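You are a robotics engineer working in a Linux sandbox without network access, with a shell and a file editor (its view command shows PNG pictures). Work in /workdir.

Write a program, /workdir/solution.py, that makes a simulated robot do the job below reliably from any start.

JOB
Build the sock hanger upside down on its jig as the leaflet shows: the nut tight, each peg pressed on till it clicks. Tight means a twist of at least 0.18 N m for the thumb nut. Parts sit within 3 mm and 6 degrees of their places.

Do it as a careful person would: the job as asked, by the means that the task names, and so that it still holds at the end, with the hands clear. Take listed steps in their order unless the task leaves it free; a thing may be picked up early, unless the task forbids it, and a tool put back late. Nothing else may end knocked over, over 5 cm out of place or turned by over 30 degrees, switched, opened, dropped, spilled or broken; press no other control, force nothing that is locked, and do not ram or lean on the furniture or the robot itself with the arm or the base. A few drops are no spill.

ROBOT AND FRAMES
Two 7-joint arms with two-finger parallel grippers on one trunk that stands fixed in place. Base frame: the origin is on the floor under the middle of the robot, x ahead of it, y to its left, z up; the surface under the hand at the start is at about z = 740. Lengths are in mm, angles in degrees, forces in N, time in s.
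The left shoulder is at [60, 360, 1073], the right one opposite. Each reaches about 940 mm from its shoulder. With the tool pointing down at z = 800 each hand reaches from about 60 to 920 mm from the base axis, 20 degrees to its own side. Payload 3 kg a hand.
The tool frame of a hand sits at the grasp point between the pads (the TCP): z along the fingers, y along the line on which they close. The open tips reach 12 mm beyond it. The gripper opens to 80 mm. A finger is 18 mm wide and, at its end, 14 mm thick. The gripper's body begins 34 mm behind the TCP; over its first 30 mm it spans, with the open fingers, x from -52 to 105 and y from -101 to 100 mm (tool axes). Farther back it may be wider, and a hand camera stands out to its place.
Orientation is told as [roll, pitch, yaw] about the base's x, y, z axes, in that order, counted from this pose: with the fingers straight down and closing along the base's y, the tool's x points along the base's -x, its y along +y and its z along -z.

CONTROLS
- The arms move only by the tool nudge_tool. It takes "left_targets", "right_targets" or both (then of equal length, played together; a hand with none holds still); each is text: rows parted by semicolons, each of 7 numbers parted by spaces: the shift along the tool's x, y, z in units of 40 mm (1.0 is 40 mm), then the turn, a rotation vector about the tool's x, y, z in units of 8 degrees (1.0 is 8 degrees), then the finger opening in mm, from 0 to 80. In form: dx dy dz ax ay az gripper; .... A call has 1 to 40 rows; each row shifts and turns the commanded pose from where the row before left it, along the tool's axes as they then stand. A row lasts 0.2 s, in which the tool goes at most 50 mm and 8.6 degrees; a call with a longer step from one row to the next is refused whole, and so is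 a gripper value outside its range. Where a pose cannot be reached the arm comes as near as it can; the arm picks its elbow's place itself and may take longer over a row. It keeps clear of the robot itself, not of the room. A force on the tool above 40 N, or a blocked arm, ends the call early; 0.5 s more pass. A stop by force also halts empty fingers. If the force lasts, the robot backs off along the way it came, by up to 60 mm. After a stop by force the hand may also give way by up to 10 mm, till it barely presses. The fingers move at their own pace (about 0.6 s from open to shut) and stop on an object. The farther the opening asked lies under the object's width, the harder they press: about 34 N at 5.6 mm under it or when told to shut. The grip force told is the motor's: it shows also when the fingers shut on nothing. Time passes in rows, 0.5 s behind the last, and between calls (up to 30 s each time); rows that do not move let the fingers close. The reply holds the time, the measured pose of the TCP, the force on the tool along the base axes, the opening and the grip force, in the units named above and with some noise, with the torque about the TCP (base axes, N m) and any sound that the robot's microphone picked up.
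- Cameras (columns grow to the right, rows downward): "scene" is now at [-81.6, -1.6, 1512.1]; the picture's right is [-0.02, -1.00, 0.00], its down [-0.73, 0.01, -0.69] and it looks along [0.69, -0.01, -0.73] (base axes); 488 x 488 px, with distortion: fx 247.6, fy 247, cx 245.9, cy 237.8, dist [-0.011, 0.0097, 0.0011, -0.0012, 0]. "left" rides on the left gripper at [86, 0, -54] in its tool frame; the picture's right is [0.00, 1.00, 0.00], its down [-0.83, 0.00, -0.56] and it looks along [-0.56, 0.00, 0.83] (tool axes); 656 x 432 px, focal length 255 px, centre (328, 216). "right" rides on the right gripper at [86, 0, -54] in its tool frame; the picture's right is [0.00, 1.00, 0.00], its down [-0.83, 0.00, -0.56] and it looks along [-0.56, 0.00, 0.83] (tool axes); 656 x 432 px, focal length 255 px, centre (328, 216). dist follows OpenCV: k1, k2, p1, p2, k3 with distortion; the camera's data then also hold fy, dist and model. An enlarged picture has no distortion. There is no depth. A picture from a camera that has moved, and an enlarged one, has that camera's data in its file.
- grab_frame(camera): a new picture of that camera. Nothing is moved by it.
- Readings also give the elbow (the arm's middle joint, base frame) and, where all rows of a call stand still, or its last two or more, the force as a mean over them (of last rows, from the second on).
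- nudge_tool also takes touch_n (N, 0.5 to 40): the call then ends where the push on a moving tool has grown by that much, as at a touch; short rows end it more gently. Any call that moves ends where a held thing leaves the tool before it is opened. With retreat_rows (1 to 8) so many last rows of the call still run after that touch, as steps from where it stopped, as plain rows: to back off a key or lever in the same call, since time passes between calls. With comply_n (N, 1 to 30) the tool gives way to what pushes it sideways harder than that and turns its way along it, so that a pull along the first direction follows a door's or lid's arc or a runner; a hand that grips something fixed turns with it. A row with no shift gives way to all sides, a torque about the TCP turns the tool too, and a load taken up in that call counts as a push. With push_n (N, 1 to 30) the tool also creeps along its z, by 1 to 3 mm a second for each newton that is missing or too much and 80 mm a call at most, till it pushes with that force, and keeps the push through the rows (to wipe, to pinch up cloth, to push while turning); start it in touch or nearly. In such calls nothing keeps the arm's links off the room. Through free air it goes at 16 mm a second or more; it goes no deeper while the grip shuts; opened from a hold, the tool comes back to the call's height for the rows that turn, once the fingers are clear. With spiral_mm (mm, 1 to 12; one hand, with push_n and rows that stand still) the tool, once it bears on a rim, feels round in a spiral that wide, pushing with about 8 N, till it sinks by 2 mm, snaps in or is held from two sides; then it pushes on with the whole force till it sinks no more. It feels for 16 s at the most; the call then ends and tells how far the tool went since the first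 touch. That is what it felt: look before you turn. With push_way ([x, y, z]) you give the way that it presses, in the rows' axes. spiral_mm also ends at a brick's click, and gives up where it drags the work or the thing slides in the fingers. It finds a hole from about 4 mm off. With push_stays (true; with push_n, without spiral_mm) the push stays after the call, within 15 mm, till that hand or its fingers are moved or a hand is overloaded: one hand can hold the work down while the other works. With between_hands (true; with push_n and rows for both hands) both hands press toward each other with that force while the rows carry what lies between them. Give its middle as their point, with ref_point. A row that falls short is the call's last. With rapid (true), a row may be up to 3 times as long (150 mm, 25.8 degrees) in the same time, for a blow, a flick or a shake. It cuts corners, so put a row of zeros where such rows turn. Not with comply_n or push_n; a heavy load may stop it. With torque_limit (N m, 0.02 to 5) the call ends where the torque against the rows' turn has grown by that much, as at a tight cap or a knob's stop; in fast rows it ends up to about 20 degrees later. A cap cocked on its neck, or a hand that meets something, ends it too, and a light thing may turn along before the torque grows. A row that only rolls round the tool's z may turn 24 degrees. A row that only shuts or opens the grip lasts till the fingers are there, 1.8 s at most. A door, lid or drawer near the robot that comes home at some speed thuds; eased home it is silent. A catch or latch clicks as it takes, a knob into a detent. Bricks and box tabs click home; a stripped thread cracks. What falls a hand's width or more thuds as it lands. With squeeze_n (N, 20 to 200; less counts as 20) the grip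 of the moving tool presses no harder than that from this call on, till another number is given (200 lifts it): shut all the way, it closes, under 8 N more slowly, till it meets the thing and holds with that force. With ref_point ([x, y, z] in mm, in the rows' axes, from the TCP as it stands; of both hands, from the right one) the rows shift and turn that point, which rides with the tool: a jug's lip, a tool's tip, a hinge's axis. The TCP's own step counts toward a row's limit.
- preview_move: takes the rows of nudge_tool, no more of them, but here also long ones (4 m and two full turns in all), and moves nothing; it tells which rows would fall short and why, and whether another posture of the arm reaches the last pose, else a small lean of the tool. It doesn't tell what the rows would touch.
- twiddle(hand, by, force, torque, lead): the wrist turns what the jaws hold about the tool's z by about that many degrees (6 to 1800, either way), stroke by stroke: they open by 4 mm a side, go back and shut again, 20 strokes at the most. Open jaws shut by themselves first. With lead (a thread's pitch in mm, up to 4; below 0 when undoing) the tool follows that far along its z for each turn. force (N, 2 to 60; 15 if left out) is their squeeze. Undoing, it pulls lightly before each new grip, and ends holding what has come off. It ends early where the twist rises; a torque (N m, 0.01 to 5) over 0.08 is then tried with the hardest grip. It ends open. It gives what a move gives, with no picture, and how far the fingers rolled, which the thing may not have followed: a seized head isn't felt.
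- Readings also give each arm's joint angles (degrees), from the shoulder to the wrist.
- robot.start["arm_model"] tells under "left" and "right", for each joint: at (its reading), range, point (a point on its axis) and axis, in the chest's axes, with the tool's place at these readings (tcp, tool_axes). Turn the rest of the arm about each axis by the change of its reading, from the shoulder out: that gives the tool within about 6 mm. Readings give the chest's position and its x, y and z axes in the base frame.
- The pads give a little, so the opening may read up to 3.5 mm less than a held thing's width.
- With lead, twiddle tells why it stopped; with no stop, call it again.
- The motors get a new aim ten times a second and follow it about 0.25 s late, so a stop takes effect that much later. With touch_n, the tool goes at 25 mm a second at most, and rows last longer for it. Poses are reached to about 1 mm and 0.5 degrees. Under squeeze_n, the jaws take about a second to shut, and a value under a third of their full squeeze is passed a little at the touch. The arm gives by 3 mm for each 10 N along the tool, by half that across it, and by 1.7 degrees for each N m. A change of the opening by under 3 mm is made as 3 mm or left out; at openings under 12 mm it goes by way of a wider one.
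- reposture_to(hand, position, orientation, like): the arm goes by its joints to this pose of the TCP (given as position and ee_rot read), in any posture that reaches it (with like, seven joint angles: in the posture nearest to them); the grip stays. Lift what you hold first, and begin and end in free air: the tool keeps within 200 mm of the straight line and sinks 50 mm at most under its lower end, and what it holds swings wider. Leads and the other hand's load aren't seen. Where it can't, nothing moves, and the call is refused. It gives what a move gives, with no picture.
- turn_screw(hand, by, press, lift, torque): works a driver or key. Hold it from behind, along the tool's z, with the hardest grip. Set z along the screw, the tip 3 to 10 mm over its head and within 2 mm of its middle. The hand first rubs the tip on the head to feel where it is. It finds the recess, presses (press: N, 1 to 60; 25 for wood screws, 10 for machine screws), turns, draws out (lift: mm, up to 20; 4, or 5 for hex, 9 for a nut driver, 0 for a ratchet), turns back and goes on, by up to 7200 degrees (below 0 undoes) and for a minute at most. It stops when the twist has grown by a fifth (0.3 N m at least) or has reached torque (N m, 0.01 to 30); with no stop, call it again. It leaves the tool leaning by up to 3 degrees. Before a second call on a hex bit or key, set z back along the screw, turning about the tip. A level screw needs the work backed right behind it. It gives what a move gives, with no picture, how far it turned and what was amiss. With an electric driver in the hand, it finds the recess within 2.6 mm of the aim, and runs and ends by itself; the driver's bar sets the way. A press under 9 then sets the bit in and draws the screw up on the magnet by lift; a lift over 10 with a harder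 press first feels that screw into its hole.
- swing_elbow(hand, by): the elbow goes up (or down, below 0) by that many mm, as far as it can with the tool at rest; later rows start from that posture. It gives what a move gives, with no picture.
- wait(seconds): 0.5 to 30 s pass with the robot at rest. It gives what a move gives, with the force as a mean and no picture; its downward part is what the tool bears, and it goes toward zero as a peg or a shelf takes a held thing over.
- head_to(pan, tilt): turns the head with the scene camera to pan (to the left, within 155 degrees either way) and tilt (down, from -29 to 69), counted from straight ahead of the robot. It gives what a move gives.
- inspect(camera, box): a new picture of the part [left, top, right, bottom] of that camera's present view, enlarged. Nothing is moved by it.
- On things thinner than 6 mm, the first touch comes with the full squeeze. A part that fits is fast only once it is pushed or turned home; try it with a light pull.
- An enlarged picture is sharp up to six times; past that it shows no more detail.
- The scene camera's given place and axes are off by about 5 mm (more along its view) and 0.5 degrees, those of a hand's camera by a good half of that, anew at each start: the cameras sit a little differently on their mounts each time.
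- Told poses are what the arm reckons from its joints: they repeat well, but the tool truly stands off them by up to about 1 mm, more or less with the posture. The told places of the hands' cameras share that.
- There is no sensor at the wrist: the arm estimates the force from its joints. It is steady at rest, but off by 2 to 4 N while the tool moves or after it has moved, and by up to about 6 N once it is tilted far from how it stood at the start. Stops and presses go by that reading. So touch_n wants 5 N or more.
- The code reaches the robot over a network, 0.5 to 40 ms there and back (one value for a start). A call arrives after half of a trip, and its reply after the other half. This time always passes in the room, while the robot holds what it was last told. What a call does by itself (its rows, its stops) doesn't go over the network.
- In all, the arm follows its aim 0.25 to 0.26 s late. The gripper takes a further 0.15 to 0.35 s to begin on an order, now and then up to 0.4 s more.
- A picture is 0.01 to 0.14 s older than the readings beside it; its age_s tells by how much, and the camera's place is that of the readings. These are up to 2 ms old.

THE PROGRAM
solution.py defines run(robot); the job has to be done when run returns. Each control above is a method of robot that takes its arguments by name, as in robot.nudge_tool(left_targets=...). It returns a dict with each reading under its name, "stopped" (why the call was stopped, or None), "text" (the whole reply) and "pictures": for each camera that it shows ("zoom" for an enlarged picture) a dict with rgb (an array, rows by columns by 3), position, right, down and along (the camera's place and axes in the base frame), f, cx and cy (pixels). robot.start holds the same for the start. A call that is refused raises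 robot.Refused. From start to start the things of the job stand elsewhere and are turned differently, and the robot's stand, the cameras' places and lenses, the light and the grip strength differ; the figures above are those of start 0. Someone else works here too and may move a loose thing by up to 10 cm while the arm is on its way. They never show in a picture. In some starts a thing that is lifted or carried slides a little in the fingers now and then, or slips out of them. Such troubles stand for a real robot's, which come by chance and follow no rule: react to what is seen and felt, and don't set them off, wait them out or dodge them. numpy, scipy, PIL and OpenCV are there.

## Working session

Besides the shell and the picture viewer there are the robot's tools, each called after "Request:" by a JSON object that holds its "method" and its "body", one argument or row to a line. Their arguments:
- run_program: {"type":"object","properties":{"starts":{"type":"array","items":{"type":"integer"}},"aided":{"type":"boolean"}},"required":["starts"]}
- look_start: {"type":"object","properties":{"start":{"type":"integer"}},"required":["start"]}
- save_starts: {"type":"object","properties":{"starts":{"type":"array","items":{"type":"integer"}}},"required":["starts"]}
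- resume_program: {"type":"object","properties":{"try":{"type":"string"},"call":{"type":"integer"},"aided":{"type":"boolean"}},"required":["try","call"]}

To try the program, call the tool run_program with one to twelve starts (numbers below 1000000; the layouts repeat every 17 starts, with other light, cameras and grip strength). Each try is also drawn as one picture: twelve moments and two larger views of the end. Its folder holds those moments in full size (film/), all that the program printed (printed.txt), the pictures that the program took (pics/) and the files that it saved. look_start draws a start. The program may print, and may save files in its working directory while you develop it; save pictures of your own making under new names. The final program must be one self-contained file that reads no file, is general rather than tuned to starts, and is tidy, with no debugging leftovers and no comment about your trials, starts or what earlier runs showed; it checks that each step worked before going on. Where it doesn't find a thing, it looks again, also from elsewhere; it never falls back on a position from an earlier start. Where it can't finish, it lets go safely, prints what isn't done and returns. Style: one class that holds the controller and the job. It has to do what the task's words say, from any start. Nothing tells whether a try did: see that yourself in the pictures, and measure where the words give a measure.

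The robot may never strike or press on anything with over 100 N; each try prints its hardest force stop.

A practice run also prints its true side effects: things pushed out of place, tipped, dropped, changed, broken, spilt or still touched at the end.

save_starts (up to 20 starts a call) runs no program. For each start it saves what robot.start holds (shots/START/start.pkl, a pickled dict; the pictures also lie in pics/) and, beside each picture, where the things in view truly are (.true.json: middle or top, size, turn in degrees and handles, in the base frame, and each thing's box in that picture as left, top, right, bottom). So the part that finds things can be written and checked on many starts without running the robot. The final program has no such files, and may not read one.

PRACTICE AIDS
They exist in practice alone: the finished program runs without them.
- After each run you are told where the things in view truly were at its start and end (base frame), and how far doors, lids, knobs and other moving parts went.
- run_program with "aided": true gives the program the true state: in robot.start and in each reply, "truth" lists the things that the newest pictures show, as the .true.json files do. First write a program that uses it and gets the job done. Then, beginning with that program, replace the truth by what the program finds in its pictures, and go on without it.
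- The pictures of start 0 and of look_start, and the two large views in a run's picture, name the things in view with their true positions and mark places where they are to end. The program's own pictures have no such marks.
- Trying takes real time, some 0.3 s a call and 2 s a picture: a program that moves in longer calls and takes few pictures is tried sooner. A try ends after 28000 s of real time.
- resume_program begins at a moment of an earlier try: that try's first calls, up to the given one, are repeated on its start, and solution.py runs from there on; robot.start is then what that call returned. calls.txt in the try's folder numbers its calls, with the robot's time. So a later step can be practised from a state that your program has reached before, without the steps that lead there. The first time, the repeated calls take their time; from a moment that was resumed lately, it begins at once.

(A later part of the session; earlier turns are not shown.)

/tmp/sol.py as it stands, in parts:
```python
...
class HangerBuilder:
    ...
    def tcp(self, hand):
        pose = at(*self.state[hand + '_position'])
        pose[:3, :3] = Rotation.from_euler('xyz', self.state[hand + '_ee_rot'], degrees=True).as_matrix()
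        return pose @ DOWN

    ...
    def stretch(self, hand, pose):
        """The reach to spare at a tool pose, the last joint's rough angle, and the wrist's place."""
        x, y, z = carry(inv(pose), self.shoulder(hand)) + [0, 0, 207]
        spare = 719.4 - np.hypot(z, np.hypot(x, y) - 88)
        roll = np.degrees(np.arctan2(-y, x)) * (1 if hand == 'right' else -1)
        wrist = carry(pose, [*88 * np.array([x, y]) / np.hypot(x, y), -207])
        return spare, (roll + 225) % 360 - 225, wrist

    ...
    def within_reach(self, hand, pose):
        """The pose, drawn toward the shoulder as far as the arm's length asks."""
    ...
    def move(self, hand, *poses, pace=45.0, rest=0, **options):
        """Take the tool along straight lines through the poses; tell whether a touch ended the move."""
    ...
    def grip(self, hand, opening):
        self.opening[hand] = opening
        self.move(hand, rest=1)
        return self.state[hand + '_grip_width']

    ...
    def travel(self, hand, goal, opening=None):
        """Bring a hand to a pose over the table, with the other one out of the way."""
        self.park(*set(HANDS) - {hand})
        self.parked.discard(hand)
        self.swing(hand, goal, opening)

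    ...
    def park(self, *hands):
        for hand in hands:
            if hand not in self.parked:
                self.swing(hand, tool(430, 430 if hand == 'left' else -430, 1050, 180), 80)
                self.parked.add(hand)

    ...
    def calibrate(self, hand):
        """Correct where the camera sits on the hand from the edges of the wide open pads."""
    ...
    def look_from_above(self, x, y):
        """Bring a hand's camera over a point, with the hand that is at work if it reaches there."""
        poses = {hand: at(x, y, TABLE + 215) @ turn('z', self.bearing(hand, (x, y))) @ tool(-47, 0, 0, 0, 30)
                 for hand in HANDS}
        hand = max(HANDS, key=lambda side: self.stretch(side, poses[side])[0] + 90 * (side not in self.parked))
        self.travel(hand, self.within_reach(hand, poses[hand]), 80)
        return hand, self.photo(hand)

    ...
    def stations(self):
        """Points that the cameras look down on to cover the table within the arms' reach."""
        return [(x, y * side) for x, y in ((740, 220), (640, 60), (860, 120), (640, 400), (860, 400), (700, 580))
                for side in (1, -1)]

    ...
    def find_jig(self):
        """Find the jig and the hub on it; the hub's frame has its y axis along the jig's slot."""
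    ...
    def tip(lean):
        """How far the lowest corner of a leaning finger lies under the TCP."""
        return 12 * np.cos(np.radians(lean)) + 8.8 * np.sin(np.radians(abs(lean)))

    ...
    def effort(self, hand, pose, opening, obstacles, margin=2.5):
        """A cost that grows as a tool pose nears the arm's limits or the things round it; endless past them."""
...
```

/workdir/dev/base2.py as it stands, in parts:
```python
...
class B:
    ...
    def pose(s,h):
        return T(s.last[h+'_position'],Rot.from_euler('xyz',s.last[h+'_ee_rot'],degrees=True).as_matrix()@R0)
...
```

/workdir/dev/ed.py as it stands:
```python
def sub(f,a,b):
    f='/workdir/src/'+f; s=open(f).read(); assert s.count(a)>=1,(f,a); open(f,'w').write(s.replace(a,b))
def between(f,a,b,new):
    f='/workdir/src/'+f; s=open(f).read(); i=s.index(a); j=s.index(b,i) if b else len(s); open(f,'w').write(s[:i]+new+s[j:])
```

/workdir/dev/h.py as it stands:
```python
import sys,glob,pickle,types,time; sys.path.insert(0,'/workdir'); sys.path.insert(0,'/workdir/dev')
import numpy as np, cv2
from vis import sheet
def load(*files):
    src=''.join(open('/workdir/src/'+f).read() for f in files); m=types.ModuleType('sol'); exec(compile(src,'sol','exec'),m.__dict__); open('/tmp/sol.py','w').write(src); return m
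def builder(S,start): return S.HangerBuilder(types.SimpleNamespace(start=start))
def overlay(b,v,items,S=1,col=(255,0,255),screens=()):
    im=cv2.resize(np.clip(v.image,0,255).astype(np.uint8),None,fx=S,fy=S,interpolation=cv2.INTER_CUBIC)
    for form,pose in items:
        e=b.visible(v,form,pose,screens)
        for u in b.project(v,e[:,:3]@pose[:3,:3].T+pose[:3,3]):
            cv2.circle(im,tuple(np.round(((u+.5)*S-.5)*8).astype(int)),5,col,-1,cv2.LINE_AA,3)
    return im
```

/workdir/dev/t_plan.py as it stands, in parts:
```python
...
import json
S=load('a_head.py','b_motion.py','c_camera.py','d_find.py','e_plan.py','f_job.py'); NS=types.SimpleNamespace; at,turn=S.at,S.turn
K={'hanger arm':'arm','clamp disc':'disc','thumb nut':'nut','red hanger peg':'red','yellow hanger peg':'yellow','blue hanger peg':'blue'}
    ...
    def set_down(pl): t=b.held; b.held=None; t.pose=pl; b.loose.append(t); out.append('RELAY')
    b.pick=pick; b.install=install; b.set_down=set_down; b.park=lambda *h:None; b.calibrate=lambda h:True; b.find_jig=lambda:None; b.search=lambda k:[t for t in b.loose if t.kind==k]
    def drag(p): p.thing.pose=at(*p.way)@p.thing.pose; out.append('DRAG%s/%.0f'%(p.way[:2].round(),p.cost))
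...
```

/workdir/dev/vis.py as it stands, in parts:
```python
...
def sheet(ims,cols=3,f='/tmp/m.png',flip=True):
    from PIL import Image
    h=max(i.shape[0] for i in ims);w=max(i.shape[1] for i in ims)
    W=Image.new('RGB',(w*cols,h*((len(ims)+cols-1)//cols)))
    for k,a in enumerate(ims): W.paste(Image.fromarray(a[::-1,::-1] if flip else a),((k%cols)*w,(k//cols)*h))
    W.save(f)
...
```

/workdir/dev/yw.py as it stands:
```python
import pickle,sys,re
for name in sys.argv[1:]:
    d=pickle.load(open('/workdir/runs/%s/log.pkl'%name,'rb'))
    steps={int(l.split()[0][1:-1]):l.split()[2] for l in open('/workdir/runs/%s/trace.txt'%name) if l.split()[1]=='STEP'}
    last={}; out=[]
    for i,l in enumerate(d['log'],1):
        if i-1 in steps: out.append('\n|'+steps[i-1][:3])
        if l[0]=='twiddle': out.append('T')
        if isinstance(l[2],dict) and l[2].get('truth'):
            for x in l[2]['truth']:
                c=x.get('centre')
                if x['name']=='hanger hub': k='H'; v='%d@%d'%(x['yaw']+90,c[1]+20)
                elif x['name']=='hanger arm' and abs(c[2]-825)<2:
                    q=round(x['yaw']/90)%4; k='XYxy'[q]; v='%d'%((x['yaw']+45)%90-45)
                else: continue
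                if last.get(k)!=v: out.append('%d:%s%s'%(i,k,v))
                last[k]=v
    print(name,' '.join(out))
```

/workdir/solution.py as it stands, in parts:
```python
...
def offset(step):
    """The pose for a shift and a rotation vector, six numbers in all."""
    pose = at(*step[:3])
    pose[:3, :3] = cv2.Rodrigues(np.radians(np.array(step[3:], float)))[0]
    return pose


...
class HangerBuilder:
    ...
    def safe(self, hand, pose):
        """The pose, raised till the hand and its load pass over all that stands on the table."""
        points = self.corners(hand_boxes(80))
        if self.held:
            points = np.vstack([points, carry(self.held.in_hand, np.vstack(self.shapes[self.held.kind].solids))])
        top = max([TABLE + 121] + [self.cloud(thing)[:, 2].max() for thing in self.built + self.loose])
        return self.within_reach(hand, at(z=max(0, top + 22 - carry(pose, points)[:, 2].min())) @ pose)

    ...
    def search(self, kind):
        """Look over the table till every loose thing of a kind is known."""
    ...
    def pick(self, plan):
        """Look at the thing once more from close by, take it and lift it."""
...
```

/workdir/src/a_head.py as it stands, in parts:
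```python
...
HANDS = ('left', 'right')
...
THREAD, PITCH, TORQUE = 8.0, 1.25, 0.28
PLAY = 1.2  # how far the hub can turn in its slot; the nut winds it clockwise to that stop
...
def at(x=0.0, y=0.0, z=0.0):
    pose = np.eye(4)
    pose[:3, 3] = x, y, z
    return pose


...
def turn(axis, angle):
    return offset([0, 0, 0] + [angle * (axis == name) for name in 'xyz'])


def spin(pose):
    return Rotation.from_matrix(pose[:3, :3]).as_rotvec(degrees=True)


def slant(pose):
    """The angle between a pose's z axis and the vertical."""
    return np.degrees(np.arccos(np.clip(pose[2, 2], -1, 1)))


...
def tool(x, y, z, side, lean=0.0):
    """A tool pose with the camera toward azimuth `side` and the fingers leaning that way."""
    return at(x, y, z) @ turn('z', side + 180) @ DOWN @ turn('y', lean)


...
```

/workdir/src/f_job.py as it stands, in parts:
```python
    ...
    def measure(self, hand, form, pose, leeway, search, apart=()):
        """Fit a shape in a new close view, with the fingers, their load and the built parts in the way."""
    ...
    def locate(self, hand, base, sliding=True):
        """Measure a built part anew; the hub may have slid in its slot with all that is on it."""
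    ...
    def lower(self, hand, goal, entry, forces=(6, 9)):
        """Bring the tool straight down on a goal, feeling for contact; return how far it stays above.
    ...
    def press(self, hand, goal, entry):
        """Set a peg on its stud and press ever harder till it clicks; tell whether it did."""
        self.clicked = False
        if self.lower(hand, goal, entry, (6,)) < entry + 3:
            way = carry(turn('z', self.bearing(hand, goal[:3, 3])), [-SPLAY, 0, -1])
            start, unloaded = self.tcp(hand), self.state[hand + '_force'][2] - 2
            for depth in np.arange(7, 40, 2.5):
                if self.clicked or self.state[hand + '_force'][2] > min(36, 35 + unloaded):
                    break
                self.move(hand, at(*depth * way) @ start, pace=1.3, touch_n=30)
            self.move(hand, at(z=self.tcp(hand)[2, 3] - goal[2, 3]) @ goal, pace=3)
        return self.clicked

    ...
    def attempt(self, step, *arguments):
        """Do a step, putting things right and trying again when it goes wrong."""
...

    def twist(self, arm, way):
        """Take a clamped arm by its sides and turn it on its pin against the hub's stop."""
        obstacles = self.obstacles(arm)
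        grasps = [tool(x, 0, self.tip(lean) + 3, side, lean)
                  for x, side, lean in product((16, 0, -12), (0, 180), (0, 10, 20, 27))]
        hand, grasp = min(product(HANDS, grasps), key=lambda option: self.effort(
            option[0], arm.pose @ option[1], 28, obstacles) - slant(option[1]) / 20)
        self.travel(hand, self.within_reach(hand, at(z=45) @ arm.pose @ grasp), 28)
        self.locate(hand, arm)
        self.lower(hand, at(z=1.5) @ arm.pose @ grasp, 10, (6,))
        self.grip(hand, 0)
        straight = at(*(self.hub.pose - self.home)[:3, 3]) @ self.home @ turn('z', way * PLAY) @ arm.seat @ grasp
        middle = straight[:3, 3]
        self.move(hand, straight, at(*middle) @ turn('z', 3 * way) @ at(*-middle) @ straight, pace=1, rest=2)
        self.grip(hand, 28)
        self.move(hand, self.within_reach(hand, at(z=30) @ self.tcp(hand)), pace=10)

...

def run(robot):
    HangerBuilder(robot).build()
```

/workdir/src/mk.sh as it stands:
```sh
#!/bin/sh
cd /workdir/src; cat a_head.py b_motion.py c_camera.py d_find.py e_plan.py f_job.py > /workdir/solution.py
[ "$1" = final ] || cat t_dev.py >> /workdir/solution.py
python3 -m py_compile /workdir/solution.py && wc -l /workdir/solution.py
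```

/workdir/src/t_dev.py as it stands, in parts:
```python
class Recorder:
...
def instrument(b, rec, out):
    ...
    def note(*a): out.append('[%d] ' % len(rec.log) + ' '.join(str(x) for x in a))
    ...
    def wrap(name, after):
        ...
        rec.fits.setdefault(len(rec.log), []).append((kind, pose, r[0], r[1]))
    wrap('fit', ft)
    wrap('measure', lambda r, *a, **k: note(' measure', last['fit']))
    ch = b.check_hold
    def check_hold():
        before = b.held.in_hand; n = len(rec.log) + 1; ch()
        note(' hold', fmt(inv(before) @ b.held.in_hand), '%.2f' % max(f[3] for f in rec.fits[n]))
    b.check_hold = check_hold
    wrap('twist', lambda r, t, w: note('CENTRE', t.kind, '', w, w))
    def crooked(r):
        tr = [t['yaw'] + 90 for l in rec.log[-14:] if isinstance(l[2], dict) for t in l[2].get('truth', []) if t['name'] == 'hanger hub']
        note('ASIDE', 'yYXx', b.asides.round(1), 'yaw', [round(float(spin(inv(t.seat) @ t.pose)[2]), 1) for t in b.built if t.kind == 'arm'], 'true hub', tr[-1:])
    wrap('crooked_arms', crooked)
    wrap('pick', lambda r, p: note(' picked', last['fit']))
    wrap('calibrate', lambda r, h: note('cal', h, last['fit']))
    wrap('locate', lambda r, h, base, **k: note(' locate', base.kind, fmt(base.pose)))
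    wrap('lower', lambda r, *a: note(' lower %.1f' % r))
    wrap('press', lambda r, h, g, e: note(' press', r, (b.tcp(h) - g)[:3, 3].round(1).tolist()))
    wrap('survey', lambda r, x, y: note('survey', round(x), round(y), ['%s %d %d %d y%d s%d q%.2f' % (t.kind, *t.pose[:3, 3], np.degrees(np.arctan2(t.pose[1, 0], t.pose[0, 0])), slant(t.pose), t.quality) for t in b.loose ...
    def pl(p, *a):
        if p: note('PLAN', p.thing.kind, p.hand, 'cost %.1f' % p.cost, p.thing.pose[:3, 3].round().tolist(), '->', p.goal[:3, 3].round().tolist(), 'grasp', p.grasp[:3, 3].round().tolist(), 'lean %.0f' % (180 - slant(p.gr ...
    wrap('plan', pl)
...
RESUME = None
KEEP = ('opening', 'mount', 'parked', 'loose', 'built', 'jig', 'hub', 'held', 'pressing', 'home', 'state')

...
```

```bash
cd /workdir/runs; for a in "017_start0 86" "023_start3 462" "025_start5 38"; do set -- $a; echo $1; awk -F'[][]' -v n=$2 '$2>=n-3 && $2<=n+12' $1/trace.txt | cut -c1-190; done; python3 - <<'E'
import pickle
for f,n in (('017_start0',86),('023_start3',462),('025_start5',38)):
    d=pickle.load(open('/workdir/runs/%s/log.pkl'%f,'rb')); r=d['log'][n-1][2]; print(r['stopped'],r.get('heard'))
E
```

```text
017_start0
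[83]   move l 135.3 [693.5, 148.7, 753.1]    F [0.3, -0.8, 4.1] w 15.0  q [30, 49, -13, 96, 16, 37, -68]
[84]   move l 136.7 [693.0, 148.7, 768.9] [-0.5, 0.0, -0.2]   F [1.3, -2.1, 0.3] w 15.0  q [31, 47, -13, 97, 16, 38, -67]
[84]  picked [-0.1, 0.1, -0.3][0.0, 0.0, 0.0] 0.94
[85]   move l 138.0 [693.2, 149.7, 897.5] [0.2, 1.0, 0.3]   F [-0.6, -2.0, -0.8] w 15.0  q [34, 33, -17, 99, 12, 50, -65]
[86] !! move the arm slipped out of the fingers
[87]   move l 140.1 [701.7, 138.8, 898.1]    F [-0.9, -2.6, 2.4] w 10.1  q [35, 35, -19, 96, 14, 51, -53]
[88]   move l 144.7 [656.9, 155.0, 954.7] [-0.1, 1.0, -0.3]   F [1.7, 0.7, 3.2] w 79.6  q [10, 15, 7, 129, -10, 6, -172]
[89]   move l 145.9 [656.8, 153.7, 955.0] [-0.2, -0.3, 0.0]   F [1.1, 0.8, 2.3] w 79.6  q [10, 15, 7, 129, -10, 6, -172]
[96] survey 701 139 ['disc 880 286 740 y3 s0 q0.66', 'nut 894 129 740 y-6 s0 q0.44', 'arm 802 126 739 y-82 s0 q0.88', 'arm 701 125 739 y-71 s0 q0.82']
[96] PLAN arm left cost 4.1 [702.0, 126.0, 740.0] -> [775.0, 48.0, 816.0] grasp [-22.0, 0.0, 14.0] lean 0 open 27
[97]   move l 152.9 [695.2, 147.1, 896.2] [0.3, 0.4, 0.9]   F [1.0, -2.2, 2.8] w 27.4  q [34, 34, -17, 99, 13, 49, -61]
[98]   move l 154.7 [694.8, 146.3, 798.4] [-0.1, -0.4, -0.5]   F [0.8, -2.4, 3.2] w 27.4  q [33, 44, -16, 98, 17, 40, -64]
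023_start3
[459]   move r 826.2 [784.9, -273.8, 801.3] [-0.0, 0.0, -0.7] 6  F [2.4, -2.1, -1.3] w 21.4  q [-3, 67, 5, 52, 24, 80, 51]
[460]   move r 827.3 [785.1, -273.8, 801.8]    F [3.5, -1.9, -1.7] w 12.2  q [-3, 68, 5, 51, 24, 80, 51]
[461]   move r 828.7 [785.1, -273.7, 816.9] [0.0, 0.1, -0.9]   F [2.8, -0.8, -1.9] w 12.2  q [-3, 66, 5, 52, 24, 81, 52]
[461]  picked [0.1, -0.7, 0.0][-0.0, 0.0, -0.8] 1.00
[462] !! move the blue peg slipped out of the fingers
[463]   move r 831.3 [785.1, -274.3, 955.7]    F [1.0, -0.5, -2.9] w 9.9  q [-3, 56, 5, 51, 24, 92, 56]
[464]   move r 838.6 [737.8, -280.7, 955.3] [-0.5, -0.8, 0.3]   F [1.1, -0.8, -0.1] w 79.9  q [-24, 26, 29, 116, -41, 14, -150]
[465]   move r 839.8 [739.2, -279.3, 954.4] [0.9, 0.6, -0.6]   F [0.9, -0.9, 1.1] w 79.9  q [-25, 26, 30, 116, -40, 14, -151]
[468] survey 785 -274 ['board 765 -285 740 y121 s0 q0.96', 'blue 753 -221 750 y120 s0 q0.93', 'blue 784 -273 750 y123 s0 q0.83', 'blue 731 -270 750 y-56 s0 q0.76']
[468] PLAN blue right cost 6.6 [785.0, -273.0, 750.0] -> [773.0, 96.0, 826.0] grasp [0.0, 0.0, 52.0] lean 33 open 22.8
[470]   move r 853.0 [784.0, -273.2, 945.3] [-0.6, -0.1, 0.8]   F [1.8, -3.4, -0.9] w 22.8  q [-3, 58, 4, 48, 23, 94, 54]
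[471]   move r 854.8 [785.4, -272.7, 846.8] [0.8, 0.4, -0.2]   F [1.4, -2.4, -2.2] w 22.8  q [-3, 65, 4, 49, 23, 86, 51]
[473]   move r 856.0 [784.5, -273.2, 817.2] [-0.7, -0.5, -0.8]   F [0.4, -3.3, 1.0] w 22.8  q [-2, 66, 4, 51, 24, 82, 50]
[474]   move r 858.0 [785.4, -273.4, 802.7] [0.2, -0.7, 0.7] 6  F [0.0, -2.1, -1.6] w 22.8  q [-2, 69, 4, 48, 24, 82, 50]
025_start5
[35]   move r 65.6 [640.2, 221.7, 755.1] [0.0, 0.9, -0.5] 6  F [-2.1, 0.0, 0.3] w 26.6  q [36, 77, 17, 45, -14, 49, -25]
[36]   move r 66.8 [640.2, 221.8, 755.1]    F [-2.0, 0.0, 0.4] w 14.8  q [36, 77, 17, 45, -14, 49, -25]
[37]   move r 68.1 [640.4, 223.1, 770.5] [0.2, 1.3, -0.6]   F [-0.6, -0.9, -0.9] w 14.8  q [36, 75, 18, 47, -14, 49, -25]
[37]  picked [-0.6, -0.3, 0.0][-0.0, 0.0, -0.2] 0.92
[38] !! move the arm slipped out of the fingers
[39]   move r 70.3 [640.9, 223.1, 898.4]    F [-0.2, 0.4, 0.7] w 14.8 thud q [34, 61, 19, 54, -12, 57, -24]
[40]   move r 76.9 [432.1, -431.3, 1050.6] [2.1, -1.3, 0.6]   F [-2.1, 0.3, 1.8] w 79.4  q [-12, -29, 1, 150, 0, 58, -11]
[41]   move r 78.0 [430.4, -430.0, 1049.7] [0.4, 0.0, -0.3]   F [-1.4, 1.1, 0.7] w 79.4  q [-12, -29, 1, 151, 0, 58, -11]
[42]   move l 83.6 [594.6, 233.1, 956.5] [-0.1, -0.1, 1.5]   F [-2.4, 0.6, 1.1] w 80.2  q [16, 4, -2, 146, 2, 0, -181]
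[43]   move l 84.7 [594.6, 232.8, 954.9] [-0.1, -0.4, -0.1]   F [-2.2, 0.2, 0.2] w 80.2  q [16, 4, -2, 146, 2, 0, -181]
stopped in row 3 (left hand): the held thing left the tool; the commanded pose is now the measured one thud
stopped in row 4 (right hand): the held thing left the tool; the commanded pose is now the measured one None
None None
```

```bash
cd /workdir/dev; python3 - <<'E'
from ed import *
between('f_job.py',"    def twist(self, arm, way):","def run(robot)",'''    def fitted(self, kind):
        return [thing for thing in self.built if thing.kind == kind]

    def arm_turns(self):
        """Look down on the jig and tell by how much each arm is turned from its line."""
        hand, _ = self.look_from_above(*self.home[:2, 3])
        self.locate(hand, self.hub)
        for arm in self.fitted('arm'):
            self.locate(hand, arm, sliding=False)
        return np.array([spin(inv(self.home @ arm.seat) @ arm.pose)[2] for arm in self.fitted('arm')])

    def straighten(self, arm):
        """Close the fingers on a loose arm's sides so that it lies as the hub will when the nut is tight."""
        obstacles, straight = self.obstacles(arm), self.home @ turn('z', -PLAY) @ arm.seat
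        grasps = [straight @ tool(x, 0, self.tip(lean) + 3, side, lean)
                  for x, side, lean in product((16, 0, -12), (0, 180), (0, 10, 20, 27))]
        hand, grasp = min(product(HANDS, grasps),
                          key=lambda option: self.effort(*option, 32, obstacles) - slant(option[1]) / 20)
        self.travel(hand, self.within_reach(hand, at(z=45) @ grasp), 32)
        if self.lower(hand, at(z=1.5) @ grasp, 10, (6,)) < 2:
            self.grip(hand, 0)
            self.grip(hand, 32)
        self.pressing.clear()
        self.move(hand, self.within_reach(hand, at(z=30) @ self.tcp(hand)), pace=10)

    def over_nut(self):
        """Bring a hand over the nut and measure the hub; tell the hand and the nut's height over its seat."""
        nut, = self.fitted('nut')
        hand = max(HANDS, key=lambda side: self.stretch(side, nut.pose @ tool(0, 0, 10, 180))[0])
        self.travel(hand, self.within_reach(hand, self.hub.pose @ tool(0, 0, 92, 180)), 42)
        nut.pose, _ = self.measure(hand, self.shapes['nut'], nut.pose, (1, 1, 4, 0, 0, 0), 6, [nut])
        self.locate(hand, self.hub)
        return hand, np.clip((inv(self.hub.pose) @ nut.pose)[2, 3] - 22, 0, THREAD)

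    def turn_nut(self, hand, height, tighter):
        """Take the nut where the hub belongs; slacken it, or run it down and tell whether it came tight."""
        aside = np.clip((self.home - self.hub.pose)[1, 3], -3, 3)
        self.lower(hand, at(y=aside) @ self.hub.pose @ tool(0, 0, 35 + 0.6 * height, 180), 10)
        self.pressing.clear()
        stops = 0
        if tighter:
            for _ in range(5):
                if stops < 2:
                    self.state = self.robot.twiddle(hand=hand, by=1200, force=15, torque=TORQUE, lead=PITCH)
                    stops += 'torque asked' in (self.state['stopped'] or '')
        else:
            self.grip(hand, 0)
            self.move(hand, self.tcp(hand) @ turn('z', -100))
        self.grip(hand, 42)
        self.move(hand, at(z=25) @ self.tcp(hand), pace=15)
        self.fitted('nut')[0].pose = self.hub.pose @ at(z=22)
        return stops == 2

    def tighten(self):
        """Turn the nut till the twist shows it tight and the camera shows it down on the disc."""
        for _ in range(5):
            hand, height = self.over_nut()
            self.tight &= height < 3
            if self.tight:
                return
            self.tight = self.turn_nut(hand, height, True)
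        raise RuntimeError('the nut did not come tight')

    def clamp(self):
        """True up the arms and tighten the nut; begin again if an arm has shifted under the disc."""
        for _ in range(3):
            if self.tight:
                self.tight = self.turn_nut(*self.over_nut(), False)
            for _ in range(4):
                errors = abs(self.arm_turns() + PLAY)
                if errors.max() < 1.4:
                    break
                self.straighten(self.fitted('arm')[errors.argmax()])
            self.tighten()
            turns = self.arm_turns()
            if abs(turns - turns.mean().clip(-PLAY, PLAY)).max() < 2:
                return

    def prepare(self):
        """Check both cameras against the fingers, elsewhere if they do not show well, and find the jig."""
        self.park(*HANDS)
        for hand, side in zip(HANDS, (1, -1)):
            for x, y in self.stations()[:8:2]:
                if self.calibrate(hand):
                    break
                self.travel(hand, tool(x - 100, y * side, 1000, 180), 80)
            else:
                raise RuntimeError('the %s camera does not show the fingers clearly' % hand)
        self.find_jig()

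    def build(self):
        """The steps of the leaflet, in its order."""
        self.prepare()
        hub = self.hub
        for angle in (270, 90, 0, 180):
            self.attempt(self.fit_part, 'arm', hub, turn('z', angle) @ at(69))
        self.attempt(self.fit_part, 'disc', hub, at(z=10))
        self.attempt(self.fit_part, 'nut', hub, at(z=22 + THREAD))
        self.attempt(self.clamp)
        self.attempt(self.fit_part, 'red', hub, at(z=36) @ turn('z', 90))
        arms = sorted(self.fitted('arm'), key=lambda arm: -arm.pose[:2, 3] @ (2, 1))
        for (kind, x), arm in product((('yellow', 5), ('blue', 49)), arms):
            self.attempt(self.fit_part, kind, arm, at(x, 0, 10))
        self.park(*HANDS)


''')
sub('a_head.py',"self.clicked = False","self.clicked = self.tight = False")
between('t_dev.py',"    wrap('twist'","    wrap('pick'","""    wrap('straighten', lambda r, t: note('CENTRE', t.kind, '', spin(t.seat)[2].round(), ''))
    def turns(r):
        tr = [t['yaw'] + 90 for l in rec.log[-14:] if isinstance(l[2], dict) for t in l[2].get('truth', []) if t['name'] == 'hanger hub']
        note('ASIDE', 'yYXx', r.round(1), 'hub', (b.hub.pose - b.home)[1, 3].round(1), spin(inv(b.home) @ b.hub.pose)[2].round(1), 'true', tr[-1:])
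    wrap('arm_turns', turns)
""")
sub('t_dev.py',"'home', 'state')","'home', 'tight', 'state')")
sub('../dev/t_plan.py',"b.find_jig=lambda:None","b.prepare=lambda:None")
E
cat ../src/t_exp.py; cd ../src; ./mk.sh
```

```text
RESUME = ('023_start3', 257)


def job(b, note):
    arms = [t for t in b.built if t.kind == 'arm']
    yaw = lambda p: (np.degrees(np.arctan2(p[1, 0], p[0, 0])) + 45) % 90 - 45
    def report(tag):
        hand = 'right'; o = []
        for pose in (b.home @ tool(0, 0, 92, 180), b.home @ tool(0, 0, 70, 225), b.home @ tool(0, 0, 70, 135)):
            b.travel(hand, b.within_reach(hand, pose), 80)
            m, form = b.group(b.hub); v = b.photo(hand, b.cloud(b.hub)); scr = v.fingers + b.placed(arms)
            o.append('/'.join('%.1f' % yaw(b.fit([v], form, at(*b.hub.pose[:3, 3]) @ turn('z', a), (3, 3, 0, 0, 0, 4), 3, scr)[0]) for a in (-1.2, 1.2)))
        tr = [t['yaw'] for t in b.robot.grab_frame(camera=hand).get('truth', []) if t['name'] == 'hanger hub']
        hand, _ = b.look_from_above(*b.home[:2, 3]); b.locate(hand, b.hub)
        for a in arms: b.locate(hand, a, sliding=False)
        print(tag, 'true', tr, 'hub', o, b.hub.pose[:2, 3].round(1), '%.1f' % yaw(b.hub.pose), 'XyYx', ['%.1f' % yaw(a.pose) for a in arms])
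    report('start')
    arm = arms[3]
    for angle in (2, -2, -3.5, 3.5, 0):
        hand = 'right'; grasp = tool(16, 0, 14.5, 0); pose = arm.pose
        b.travel(hand, at(z=45) @ pose @ grasp, 30); b.lower(hand, at(z=1.5) @ pose @ grasp, 10, (6,)); b.pressing.clear(); b.grip(hand, 0)
        goal = at(*b.hub.pose[:3, 3]) @ turn('z', angle) @ arm.seat @ grasp
        b.move(hand, goal, pace=1, rest=2); print('  tool yaw %.1f' % yaw(b.tcp(hand)), b.state[hand + '_force'], b.state[hand + '_wrist_torque'], b.state[hand + '_grip_width'])
        b.grip(hand, 30); b.move(hand, at(z=30) @ b.tcp(hand), pace=10)
        report(angle)
1300 /workdir/solution.pyTraceback (most recent call last):
  File "<stdin>", line 109, in <module>
  File "/workdir/dev/ed.py", line 2, in sub
    f='/workdir/src/'+f; s=open(f).read(); assert s.count(a)>=1,(f,a); open(f,'w').write(s.replace(a,b))
                                                  ^^^^^^^^^^^^^
AssertionError: ('/workdir/src/a_head.py', 'self.clicked = False')
```

```bash
cd /workdir/dev; python3 - <<'E'
from ed import *
sub('b_motion.py',"self.clicked = False","self.clicked = self.tight = False")
between('t_dev.py',"    wrap('twist'","    wrap('pick'","""    wrap('straighten', lambda r, t: note('CENTRE', t.kind, '', spin(t.seat)[2].round(), '.'))
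    def turns(r):
        tr = [t['yaw'] + 90 for l in rec.log[-14:] if isinstance(l[2], dict) for t in l[2].get('truth', []) if t['name'] == 'hanger hub']
        note('ASIDE', 'yYXx', r.round(1), 'hub', (b.hub.pose - b.home)[1, 3].round(1), spin(inv(b.home) @ b.hub.pose)[2].round(1), 'true', tr[-1:])
    wrap('arm_turns', turns)
""")
sub('t_dev.py',"'home', 'state')","'home', 'tight', 'state')")
sub('../dev/t_plan.py',"b.find_jig=lambda:None","b.prepare=lambda:None")
E
cd ../src; cat > t_exp.py <<'E'

RESUME = ('025_start5', 209)


def job(b, note):
    b.attempt(b.clamp)
    print('again'); b.attempt(b.clamp)
E
./mk.sh; cat t_exp.py >> ../solution.py
```

```text
1300 /workdir/solution.py
```

Request:
{"method": "resume_program", "body": {
  "try": "025_start5",
  "call": 209,
  "aided": true
}}

```text
start 5: the program ran to its end; ended at 757 s after 177 calls; force stops 0; side effects: none; picture: runs/026_start5/film.png
truly, at the start (base frame, mm): hanger arm middle [645.0, 235.0, 749.0], turned -108.0 degrees; hanger arm middle [713.0, 285.0, 749.0], turned -92.0 degrees; hanger arm middle [765.0, 236.0, 749.0], turned -96.0 degrees; hanger arm middle [816.0, 167.0, 749.0], turned -90.0 degrees; clamp disc middle [886.0, 267.0, 746.0], turned -96.0 degrees; yellow hanger peg middle [770.0, -261.0, 779.0], turned -93.0 degrees; blue hanger peg middle [811.0, -324.0, 779.0], turned -93.0 degrees; yellow hanger peg middle [765.0, -351.0, 779.0], turned -93.0 degrees; blue hanger peg middle [814.0, -264.0, 779.0], turned -93.0 degrees; yellow hanger peg middle [807.0, -384.0, 779.0], turned -93.0 degrees; blue hanger peg middle [768.0, -291.0, 779.0], turned -93.0 degrees; yellow hanger peg middle [812.0, -294.0, 779.0], turned -93.0 degrees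; blue hanger peg middle [763.0, -381.0, 779.0], turned -93.0 degrees; thumb nut middle [912.0, 129.0, 746.0], turned -112.0 degrees; red hanger peg middle [767.0, -321.0, 779.0], turned -93.0 degrees; hanger hub middle [775.0, -20.0, 806.0], turned -90.0 degrees
truly, at the end (base frame, mm): hanger arm middle [776.0, -89.0, 825.0], turned -89.0 degrees; hanger arm middle [774.0, 49.0, 825.0], turned 91.0 degrees; hanger arm middle [844.0, -20.0, 825.0], turned 1.0 degrees; hanger arm middle [706.0, -23.0, 825.0], turned -178.0 degrees; clamp disc middle [775.0, -21.0, 832.0], turned -124.0 degrees; yellow hanger peg middle [770.0, -261.0, 779.0], turned -93.0 degrees; blue hanger peg middle [811.0, -324.0, 779.0], turned -93.0 degrees; yellow hanger peg middle [765.0, -351.0, 779.0], turned -93.0 degrees; blue hanger peg middle [814.0, -264.0, 779.0], turned -93.0 degrees; yellow hanger peg middle [807.0, -384.0, 779.0], turned -93.0 degrees; blue hanger peg middle [768.0, -291.0, 779.0], turned -93.0 degrees; yellow hanger peg middle [812.0, -294.0, 779.0], turned -93.0 degrees; blue hanger peg middle [763.0, -381.0, 779.0], turned -93.0 degrees; thumb nut middle [775.0, -21.0, 844.0], turned -154.0 degrees; red hanger peg middle [767.0, -321.0, 779.0], turned -93.0 degrees; hanger hub middle [775.0, -21.0, 806.0], turned -89.0 degrees
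again
```

```bash
cd /workdir/dev; python3 tr.py 026_start5; python3 yw.py 026_start5; python3 - <<'E'
import pickle
d=pickle.load(open('/workdir/runs/026_start5/log.pkl','rb'))
for i,l in enumerate(d['log'],1):
    if l[0]=='twiddle': print(i,l[2]['t'],l[2]['stopped'],[ (k,v) for k,v in l[2].items() if 'roll' in k or 'turn' in k or 'twist' in k])
E
```

```text
026_start5 
[0]cla m[4]0.2/1/q0.53 m[5]2.4/2/q0.93 m[7]2.5/2/q0.94 m[8]1.8/2/q0.91 yYXx [-1.6 2. -1.5 -1.1] hub 1.0 0.8 true [0.0] l-1.3 Carm.. m[24]3.8/4/q0.90 yYXx [-1.7 -1.4 -1.4 -1.1] hub 1.1 1.1 true [0.0] l-1.2 m[45]2.8/0/q0.92 m[46]2.6/0/q0.61 m[50]0.5/0/q0.54 m[51]2.5/3/q0.98 m[52]2.0/2/q0.91 m[53]3.1/3/q0.94 yYXx [-0.7 -1.1 0.2 -1.4] hub -1.0 -0.6 true [-1.0] 
[54]cla m[57]2.3/0/q0.90 l-2.1 m[71]1.6/1/q0.68 m[72]2.5/2/q0.97 m[73]3.1/3/q0.92 m[74]2.9/2/q0.95 m[75]2.8/2/q0.95 yYXx [2.2 2.1 3.2 1.6] hub 0.4 -0.1 true [1.0] l-1.3 Carm.. m[94]3.2/2/q0.39 yYXx [2.3 2.3 0.9 1.7] hub 0.4 -0.3 true [1.0] l-2.3 Carm.. m[113]0.8/0/q0.54 m[115]2.8/3/q0.89 yYXx [ 2.3 -1.3 -1.7 1.6] hub -0.3 -0.5 true [1.0] l-1.4 Carm.. m[136]3.5/4/q0.96 yYXx [-1.7 -1.5 -1.7 1.7] hub 0.4 -0.9 true [0.0] l-1.3 Carm.. l-2.4 m[173]0.2/0/q0.59 m[175]1.5/2/q0.93 yYXx [0.8 1.1 0.8 1.7] hub -0.4 0.1 true [1.0]
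026_start5 
|cla 1:y-2 1:Y2 1:X-2 1:x-1 1:H0@2 15:Y-2 15:X-1 15:H0@1 T 36:y-1 36:H-1@1 T 37:Y-1 37:X0 37:x-2 37:H-1@-2 T 38:x-1 T 39:H-1@-1 
|cla 63:Y-2 63:x-2 63:H-2@0 64:y2 64:Y2 64:X3 64:x2 64:H1@0 84:X-2 106:Y-1 128:y-2 128:H0@0 146:x-1 T 161:y1 161:Y1 161:X1 161:x2 161:H1@0 T 162:H1@-1
36 424.9 None [('fingers rolled', 970.0)]
37 489.5 None [('fingers rolled', 910.0)]
38 528.6 the twist at the wrist rose to the torque asked for [('fingers rolled', 292.0)]
39 543.1 the twist at the wrist rose to the torque asked for [('fingers rolled', 20.0)]
161 726.8 the twist at the wrist rose to the torque asked for [('fingers rolled', 94.0)]
162 740.4 the twist at the wrist rose to the torque asked for [('fingers rolled', 11.0)]
```

```bash
cd /workdir/src; cat > t_exp.py <<'E'

RESUME = ('025_start4', 214)


def job(b, note):
    rng = np.random.default_rng(3); b.tight = True
    b.search('red'); b.search('yellow'); b.search('blue')
    for i, kind in enumerate(('red', 'yellow', 'blue', 'yellow', 'blue', 'yellow', 'blue')):
        arm = b.fitted('arm')[i % 4]
        plan = b.plan([t for t in b.loose if t.kind == kind and slant(t.pose) < 45], arm.pose @ at(5, 0, 10))
        try: b.pick(plan)
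        except RuntimeError as e: print(e); b.grip(plan.hand, 30); continue
        hand = plan.hand; start = b.safe(hand, b.tcp(hand)); end = b.safe(hand, plan.goal @ plan.grasp)
        b.move(hand, start)
        share = (0.05, 0.15, 0.3, 0.5, 0.7, 0.2, 0.1)[i]
        leg = inv(start) @ end
        mid = start @ offset(np.r_[leg[:3, 3] * share, spin(leg) * share]); b.move(hand, mid)
        b.held = None; b.opening[hand] = 30
        b.move(hand, start @ offset(np.r_[leg[:3, 3] * (share + 0.25), spin(leg) * (share + 0.25)]), pace=25)
        print(kind, mid[:3, 3].round())
    for x, y in ((780, -250), (740, -120), (800, -380)):
        b.look_from_above(x, y)
E
./mk.sh; cat t_exp.py >> ../solution.py
```

```text
1300 /workdir/solution.py
```

Request:
{"method": "resume_program", "body": {
  "try": "025_start4",
  "call": 214,
  "aided": true
}}

```text
start 4: the program ran to its end; ended at 608 s after 88 calls; force stops 0; side effects: none; picture: runs/027_start4/film.png
truly, at the start (base frame, mm): hanger arm middle [591.0, 186.0, 749.0], turned -80.0 degrees; hanger arm middle [669.0, 144.0, 749.0], turned -109.0 degrees; hanger arm middle [744.0, 221.0, 749.0], turned -95.0 degrees; hanger arm middle [827.0, 179.0, 749.0], turned -95.0 degrees; clamp disc middle [938.0, 282.0, 746.0], turned -58.0 degrees; yellow hanger peg middle [685.0, -258.0, 779.0], turned -95.0 degrees; blue hanger peg middle [724.0, -322.0, 779.0], turned -95.0 degrees; yellow hanger peg middle [678.0, -348.0, 779.0], turned -95.0 degrees; blue hanger peg middle [729.0, -262.0, 779.0], turned -95.0 degrees; yellow hanger peg middle [719.0, -382.0, 779.0], turned -95.0 degrees; blue hanger peg middle [683.0, -288.0, 779.0], turned -95.0 degrees; yellow hanger peg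 middle [727.0, -292.0, 779.0], turned -95.0 degrees; blue hanger peg middle [675.0, -378.0, 779.0], turned -95.0 degrees; thumb nut middle [882.0, 117.0, 746.0], turned -69.0 degrees; red hanger peg middle [680.0, -318.0, 779.0], turned -95.0 degrees; hanger hub middle [775.0, -20.0, 806.0], turned -90.0 degrees
truly, at the end (base frame, mm): hanger arm middle [775.0, -89.0, 825.0], turned -90.0 degrees; hanger arm middle [706.0, -21.0, 825.0], turned -179.0 degrees; hanger arm middle [774.0, 48.0, 825.0], turned 91.0 degrees; hanger arm middle [844.0, -19.0, 825.0], turned 2.0 degrees; clamp disc middle [775.0, -21.0, 832.0], turned -55.0 degrees; yellow hanger peg middle [695.0, -126.0, 769.0], turned -143.0 degrees; blue hanger peg middle [774.0, -206.0, 769.0], turned -156.0 degrees; yellow hanger peg middle [733.0, -133.0, 746.0], turned -140.0 degrees; blue hanger peg middle [674.0, -170.0, 746.0], turned -46.0 degrees; yellow hanger peg middle [719.0, -382.0, 779.0], turned -95.0 degrees; blue hanger peg middle [680.0, -189.0, 747.0], turned -135.0 degrees; yellow hanger peg middle [776.0, -177.0, 746.0], turned -46.0 degrees; blue hanger peg middle [676.0, -378.0, 779.0], turned -95.0 degrees; thumb nut middle [775.0, -21.0, 844.0], turned -112.0 degrees; red hanger peg middle [729.0, -213.0, 746.0], turned -54.0 degrees; peg board middle [703.0, -320.0, 749.0], turned -95.0 degrees
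red [ 685. -307.  941.]
yellow [ 692. -287.  936.]
blue [ 761. -231.  936.]
yellow [ 692. -139.  941.]
blue [ 761. -144.  935.]
yellow [ 736. -223.  940.]
blue [ 699. -260.  935.]
```

```bash
cd /workdir/dev; ls ../runs/027_start4/pics | tail -9; python3 - <<'E'
from h import *
from PIL import Image
fs=sorted(glob.glob('/workdir/runs/027_start4/pics/*.png'))[-3:]
ims=[np.array(Image.open(f).convert('RGB')) for f in fs]
sheet(ims,cols=2)
E
cat vis.py
```

```text
316_zoom.png
327_zoom.json
327_zoom.png
337_right.json
337_right.png
340_right.json
340_right.png
343_right.json
343_right.png
import numpy as np, cv2
from scipy.spatial import ConvexHull
from scipy.ndimage import gaussian_filter1d
from scipy.spatial.transform import Rotation as Rot
from scipy.optimize import least_squares
def T(p=(0,0,0),R=None):
    M=np.eye(4); M[:3,3]=p
    if R is not None: M[:3,:3]=R
    return M
def rot(axis,deg): return Rot.from_euler(axis,deg,degrees=True).as_matrix()
def ap(M,P): return np.asarray(P,float)@M[:3,:3].T+M[:3,3]
inv=np.linalg.inv
def delta(v): return T(v[:3],cv2.Rodrigues(np.radians(np.array(v[3:6],float)))[0])
def block(x0,x1,y0,y1,z0,z1): return np.array([[x,y,z] for x in(x0,x1) for y in(y0,y1) for z in(z0,z1)],float)
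def ring(r,z,x=0,y=0,n=24):
    a=np.arange(n)*2*np.pi/n
    return np.c_[x+r*np.cos(a),y+r*np.sin(a),np.full(n,float(z))]
def lathe(prof,x=0,y=0,n=24): return np.vstack([ring(r,z,x,y,n) for r,z in prof])
def model(solids=(),holes=(),lines=(),pitch=1.2):
    E=[];planes=[]
    for pts in solids:
        h=ConvexHull(pts); eq=h.equations
        planes.append(np.unique(np.round(eq,5),axis=0))
        for i,(tri,nb) in enumerate(zip(h.simplices,h.neighbors)):
            for k,j in enumerate(nb):
                c=eq[i,:3]@eq[j,:3]
                if j>i and c<0.99999:
                    a,b=pts[np.delete(tri,k)]
                    E.append((a,b,eq[i,:3],eq[j,:3],c<0.85))
    up=np.array([0,0,1.])
    for r in holes: E+=[(a,b,up,up,True) for a,b in zip(r,np.roll(r,1,0))]
    for a,b,n in lines: E.append((np.array(a,float),np.array(b,float),np.array(n,float),np.array(n,float),True))
    rows=[]
    for a,b,n1,n2,s in E:
        L=np.linalg.norm(b-a); n=max(1,int(round(L/pitch)))
        rows+=[np.r_[a+(b-a)*(i+.5)/n,(b-a)/L,n1,n2,s] for i in range(n)]
    return dict(e=np.array(rows),planes=planes)
def view(pic,corr=np.eye(4)):
    C=T(pic['position'],Rot.from_matrix(np.c_[pic['right'],pic['down'],pic['along']]).as_matrix())@corr
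    return dict(rgb=pic['rgb'],img=cv2.GaussianBlur(pic['rgb'].astype(np.float32),(0,0),0.7),C=C,f=pic['f'],c=np.array([pic['cx'],pic['cy']])-0.5)
def proj(v,P):
    q=ap(inv(v['C']),P); return v['c']+v['f']*q[...,:2]/q[...,2:]
def ray(v,uv):
    uv=np.asarray(uv,float)
    return np.concatenate([(uv-v['c'])/v['f'],np.ones(uv.shape[:-1]+(1,))],-1)@v['C'][:3,:3].T
def onz(v,uv,z):
    d=ray(v,uv); o=v['C'][:3,3]; return o+d*(z-o[2])/d[...,2:]
def hidden(P,eye,planes):
    d=eye-P; L=np.linalg.norm(d,axis=1); out=np.zeros(len(P),bool)
    for pl in planes:
        a=P@pl[:,:3].T+pl[:,3]+0.02; b=(d/L[:,None])@pl[:,:3].T
        t=-a/np.where(abs(b)<1e-9,1e-9,b)
        out|=np.where(b<0,t,-np.inf).max(1).clip(0.05)<np.minimum(np.where(b>=0,t,np.inf).min(1),L)
    return out
def visible(v,m,M,others=()):
    e=m['e']; eye=ap(inv(M),v['C'][:3,3]); d=eye-e[:,:3]
    f1=(d*e[:,6:9]).sum(1)>0; f2=(d*e[:,9:12]).sum(1)>0
    ok=np.where(e[:,12]>0,f1|f2,f1!=f2)
    uv=proj(v,ap(M,e[:,:3])); H,W=v['rgb'].shape[:2]
    ok&=(uv>4).all(1)&(uv<[W-5,H-5]).all(1)
    i=np.flatnonzero(ok); i=i[~hidden(e[i,:3],eye,m['planes'])]
    for m2,M2 in others: i=i[~hidden(ap(inv(M2)@M,e[i,:3]),ap(inv(M2),v['C'][:3,3]),m2['planes'])]
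    return i
def match(v,P,D,reach):
    uv=proj(v,P); t=proj(v,P+0.1*D)-uv; t/=np.linalg.norm(t,axis=1)[:,None]+1e-9; n=t[:,::-1]*[1,-1]
    s=np.arange(-reach-2,reach+2.01,0.5)
    prof=0
    for k in(-1.5,0,1.5):
        g=(uv[:,None]+n[:,None]*s[None,:,None]+k*t[:,None]).astype(np.float32)
        prof=prof+cv2.remap(v['img'],g[...,0],g[...,1],cv2.INTER_LINEAR,borderMode=cv2.BORDER_REPLICATE)/3
    g=np.linalg.norm(gaussian_filter1d(prof,1.2,axis=1,order=1),axis=2)*2
    peak=(g[:,1:-1]>g[:,:-2])&(g[:,1:-1]>=g[:,2:])
    sc=peak*np.sqrt(g[:,1:-1])*np.exp(-0.5*(s[1:-1]/(0.7*reach))**2)
    k=sc.argmax(1)+1; i=np.arange(len(P)); a,b,c=g[i,k-1],g[i,k],g[i,k+1]
    off=s[k]+0.25*(a-c)/np.minimum(a-2*b+c,-1e-6)
    w=np.clip((b-2)/8,0,1)*(sc.max(1)>0)
    return uv+n*np.clip(off,-reach-2,reach+2)[:,None],n,w
def draw(v,m,M,others=(),S=1):
    im=cv2.resize(v['rgb'],None,fx=S,fy=S,interpolation=cv2.INTER_CUBIC)
    for u in proj(v,ap(M,m['e'][visible(v,m,M,others),:3])):
        cv2.circle(im,tuple(np.round(((u+.5)*S-.5)*8).astype(int)),8,(255,0,255),-1,cv2.LINE_AA,3)
    return im
def sheet(ims,cols=3,f='/tmp/m.png',flip=True):
    from PIL import Image
    h=max(i.shape[0] for i in ims);w=max(i.shape[1] for i in ims)
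    W=Image.new('RGB',(w*cols,h*((len(ims)+cols-1)//cols)))
    for k,a in enumerate(ims): W.paste(Image.fromarray(a[::-1,::-1] if flip else a),((k%cols)*w,(k//cols)*h))
    W.save(f)
def shapefit(views,build,x0,prior,names,reaches=(12,8,5,3,2,2),mount=None,others=None,pv=0.4):
    """build(x)-> list of solids (point arrays) ; edges are carried by vertex index so that shape can vary"""
    x0=np.array(x0,float); n=len(x0); nv=len(views)
    x=np.r_[x0,np.zeros(6),np.zeros(3*nv)]; xp=x.copy()
    sig=np.r_[prior,mount if mount is not None else [2,2,2,.2,.2,.2],np.full(3*nv,pv)]
    def cam(x,k): return dict(views[k],C=T(x[n+6+3*k:n+9+3*k])@views[k]['C']@delta(x[n:n+6]))
    for reach in reaches:
        S,Hs=build(x[:n]); m=model(S,Hs); allp=np.vstack(list(S)+list(Hs))
        # each sample as a blend of two vertices
        e=m['e']; A=[];Bb=[];U=[]
        for r in e:
            d=allp-r[:3]; t=d@r[3:6]; on=np.linalg.norm(d-t[:,None]*r[3:6],axis=1)<1e-4
            a=np.argmax(np.where(on&(t<0),t,-1e9)); b=np.argmin(np.where(on&(t>0),t,1e9))
            A.append(a);Bb.append(b);U.append(-t[a]/(t[b]-t[a]))
        A=np.array(A);Bb=np.array(Bb);U=np.array(U)[:,None]
        ms=[]
        for k in range(nv):
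            v=cam(x,k); i=visible(v,m,np.eye(4),others[k] if others else ()); ms.append((i,)+match(v,e[i,:3],e[i,3:6],reach))
        def f(y):
            S,Hs=build(y[:n]); p=np.vstack(list(S)+list(Hs)); P=p[A]*(1-U)+p[Bb]*U
            r=np.concatenate([((proj(cam(y,k),P[i])-t)*nn).sum(1)*w for k,(i,t,nn,w) in enumerate(ms)])
            c=max(0.5,reach/5); r=np.sign(r)*c*np.sqrt(np.log1p((r/c)**2))
            return np.r_[r/2,(y-xp)/sig]
        r=least_squares(f,x,max_nfev=12,x_scale=sig.clip(0,1)); x=r.x
    print({k:round(float(v),2) for k,v in zip(names,x)}); print('mount',x[n:n+6].round(2),'views',x[n+6:].round(1),'med',np.median(abs(r.fun))*2)
    S,Hs=build(x[:n]); m=model(S,Hs)
    return x,[draw(cam(x,k),m,np.eye(4),others[k] if others else ()) for k in range(nv)]
def normals(v,P,D):
    uv=proj(v,P); t=proj(v,P+0.1*D)-uv; t/=np.linalg.norm(t,axis=1)[:,None]+1e-9
    return uv,t[:,::-1]*[1,-1]
def shift(v,P,D,reach):
    uv,n=normals(v,P,D); step=max(1.,reach/20)
    im=cv2.GaussianBlur(v['img'],(0,0),step*0.7)
    gx,gy=[cv2.Sobel(im,cv2.CV_32F,a,1-a)/8*step for a in(1,0)]
    s=np.arange(-20,21)*step; s=s[abs(s)<=reach]; S=np.stack(np.meshgrid(s,s),-1).reshape(-1,2)
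    k=slice(None,None,max(1,len(P)//200))
    g=(uv[k,None]+S).astype(np.float32)
    a,b=[cv2.remap(x,g[...,0],g[...,1],cv2.INTER_LINEAR) for x in(gx,gy)]
    r=np.linalg.norm(a*n[k,None,:1]+b*n[k,None,1:],axis=2)
    sc=np.sqrt(r.clip(0,40)).mean(0)*(1-0.15*(S**2).sum(1)/reach**2)
    return uv+S[sc.argmax()],n,np.ones(len(P))
def fit(items,pose,sigma,search):
    sigma=np.array(sigma,float)+1e-6; x=np.zeros(6)
    for it,mm in enumerate((search,2.,1.2,.7,.5,.4)):
        M=pose@delta(x); obs=[]
        for v,m,others in items:
            e=m['e'][visible(v,m,M,others)]
            if len(e)<10: continue
            P=ap(M,e[:,:3]); D=e[:,3:6]@M[:3,:3].T
            px=v['f']/np.median(ap(inv(v['C']),P)[:,2])
            obs.append((v,e[:,:3],max(.6,.25*mm*px) if it else 50.)+(match if it else shift)(v,P,D,max(2.,mm*px)))
        if not obs: return pose,0
        def res(x): return np.concatenate([((proj(v,ap(pose@delta(x),P))-t)*n).sum(1) for v,P,c,t,n,w in obs])
        w=np.concatenate([o[5] for o in obs]); c=np.concatenate([np.full(len(o[1]),o[2]) for o in obs])
        for _ in range(4):
            r=res(x); J=np.array([(res(x+d)-r)/.01 for d in np.eye(6)*.01]).T
            W=w/(1+(r/c)**2)/(3. if it else 30.)**2
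            x=x-np.linalg.solve(J.T@(J*W[:,None])+np.diag(sigma**-2),J.T@(W*r)+x/sigma**2)
    return pose@delta(x),float(np.mean(w*(abs(r)<2*c)))
def padlines(w,th=9.6,zb=9.55,zt=-5.7,xb=-8.8):
    h=w/2;o=[]
    for s in(1,-1):
        o+=[((8.8,s*(h+th),-4.5),(8.8,s*(h+th),6),(1,0,0)),((8.8,s*(h+2.5),zb),(8.8,s*(h+8),zb),(1,0,0)),((xb,s*(h+3),zt),(xb,s*(h+8.5),zt),(0,0,-1))]
    return o
def calib(zooms,M0,w):
    I=inv(M0); m=model(lines=[(ap(I,a),ap(I,b),I[:3,:3]@n) for a,b,n in padlines(w)],pitch=.3)
    X,q=fit([(dict(view(z),C=np.eye(4)),m,()) for z in zooms],np.eye(4),[2,2,2,.2,.2,.2],5)
    return M0@inv(X),q
```

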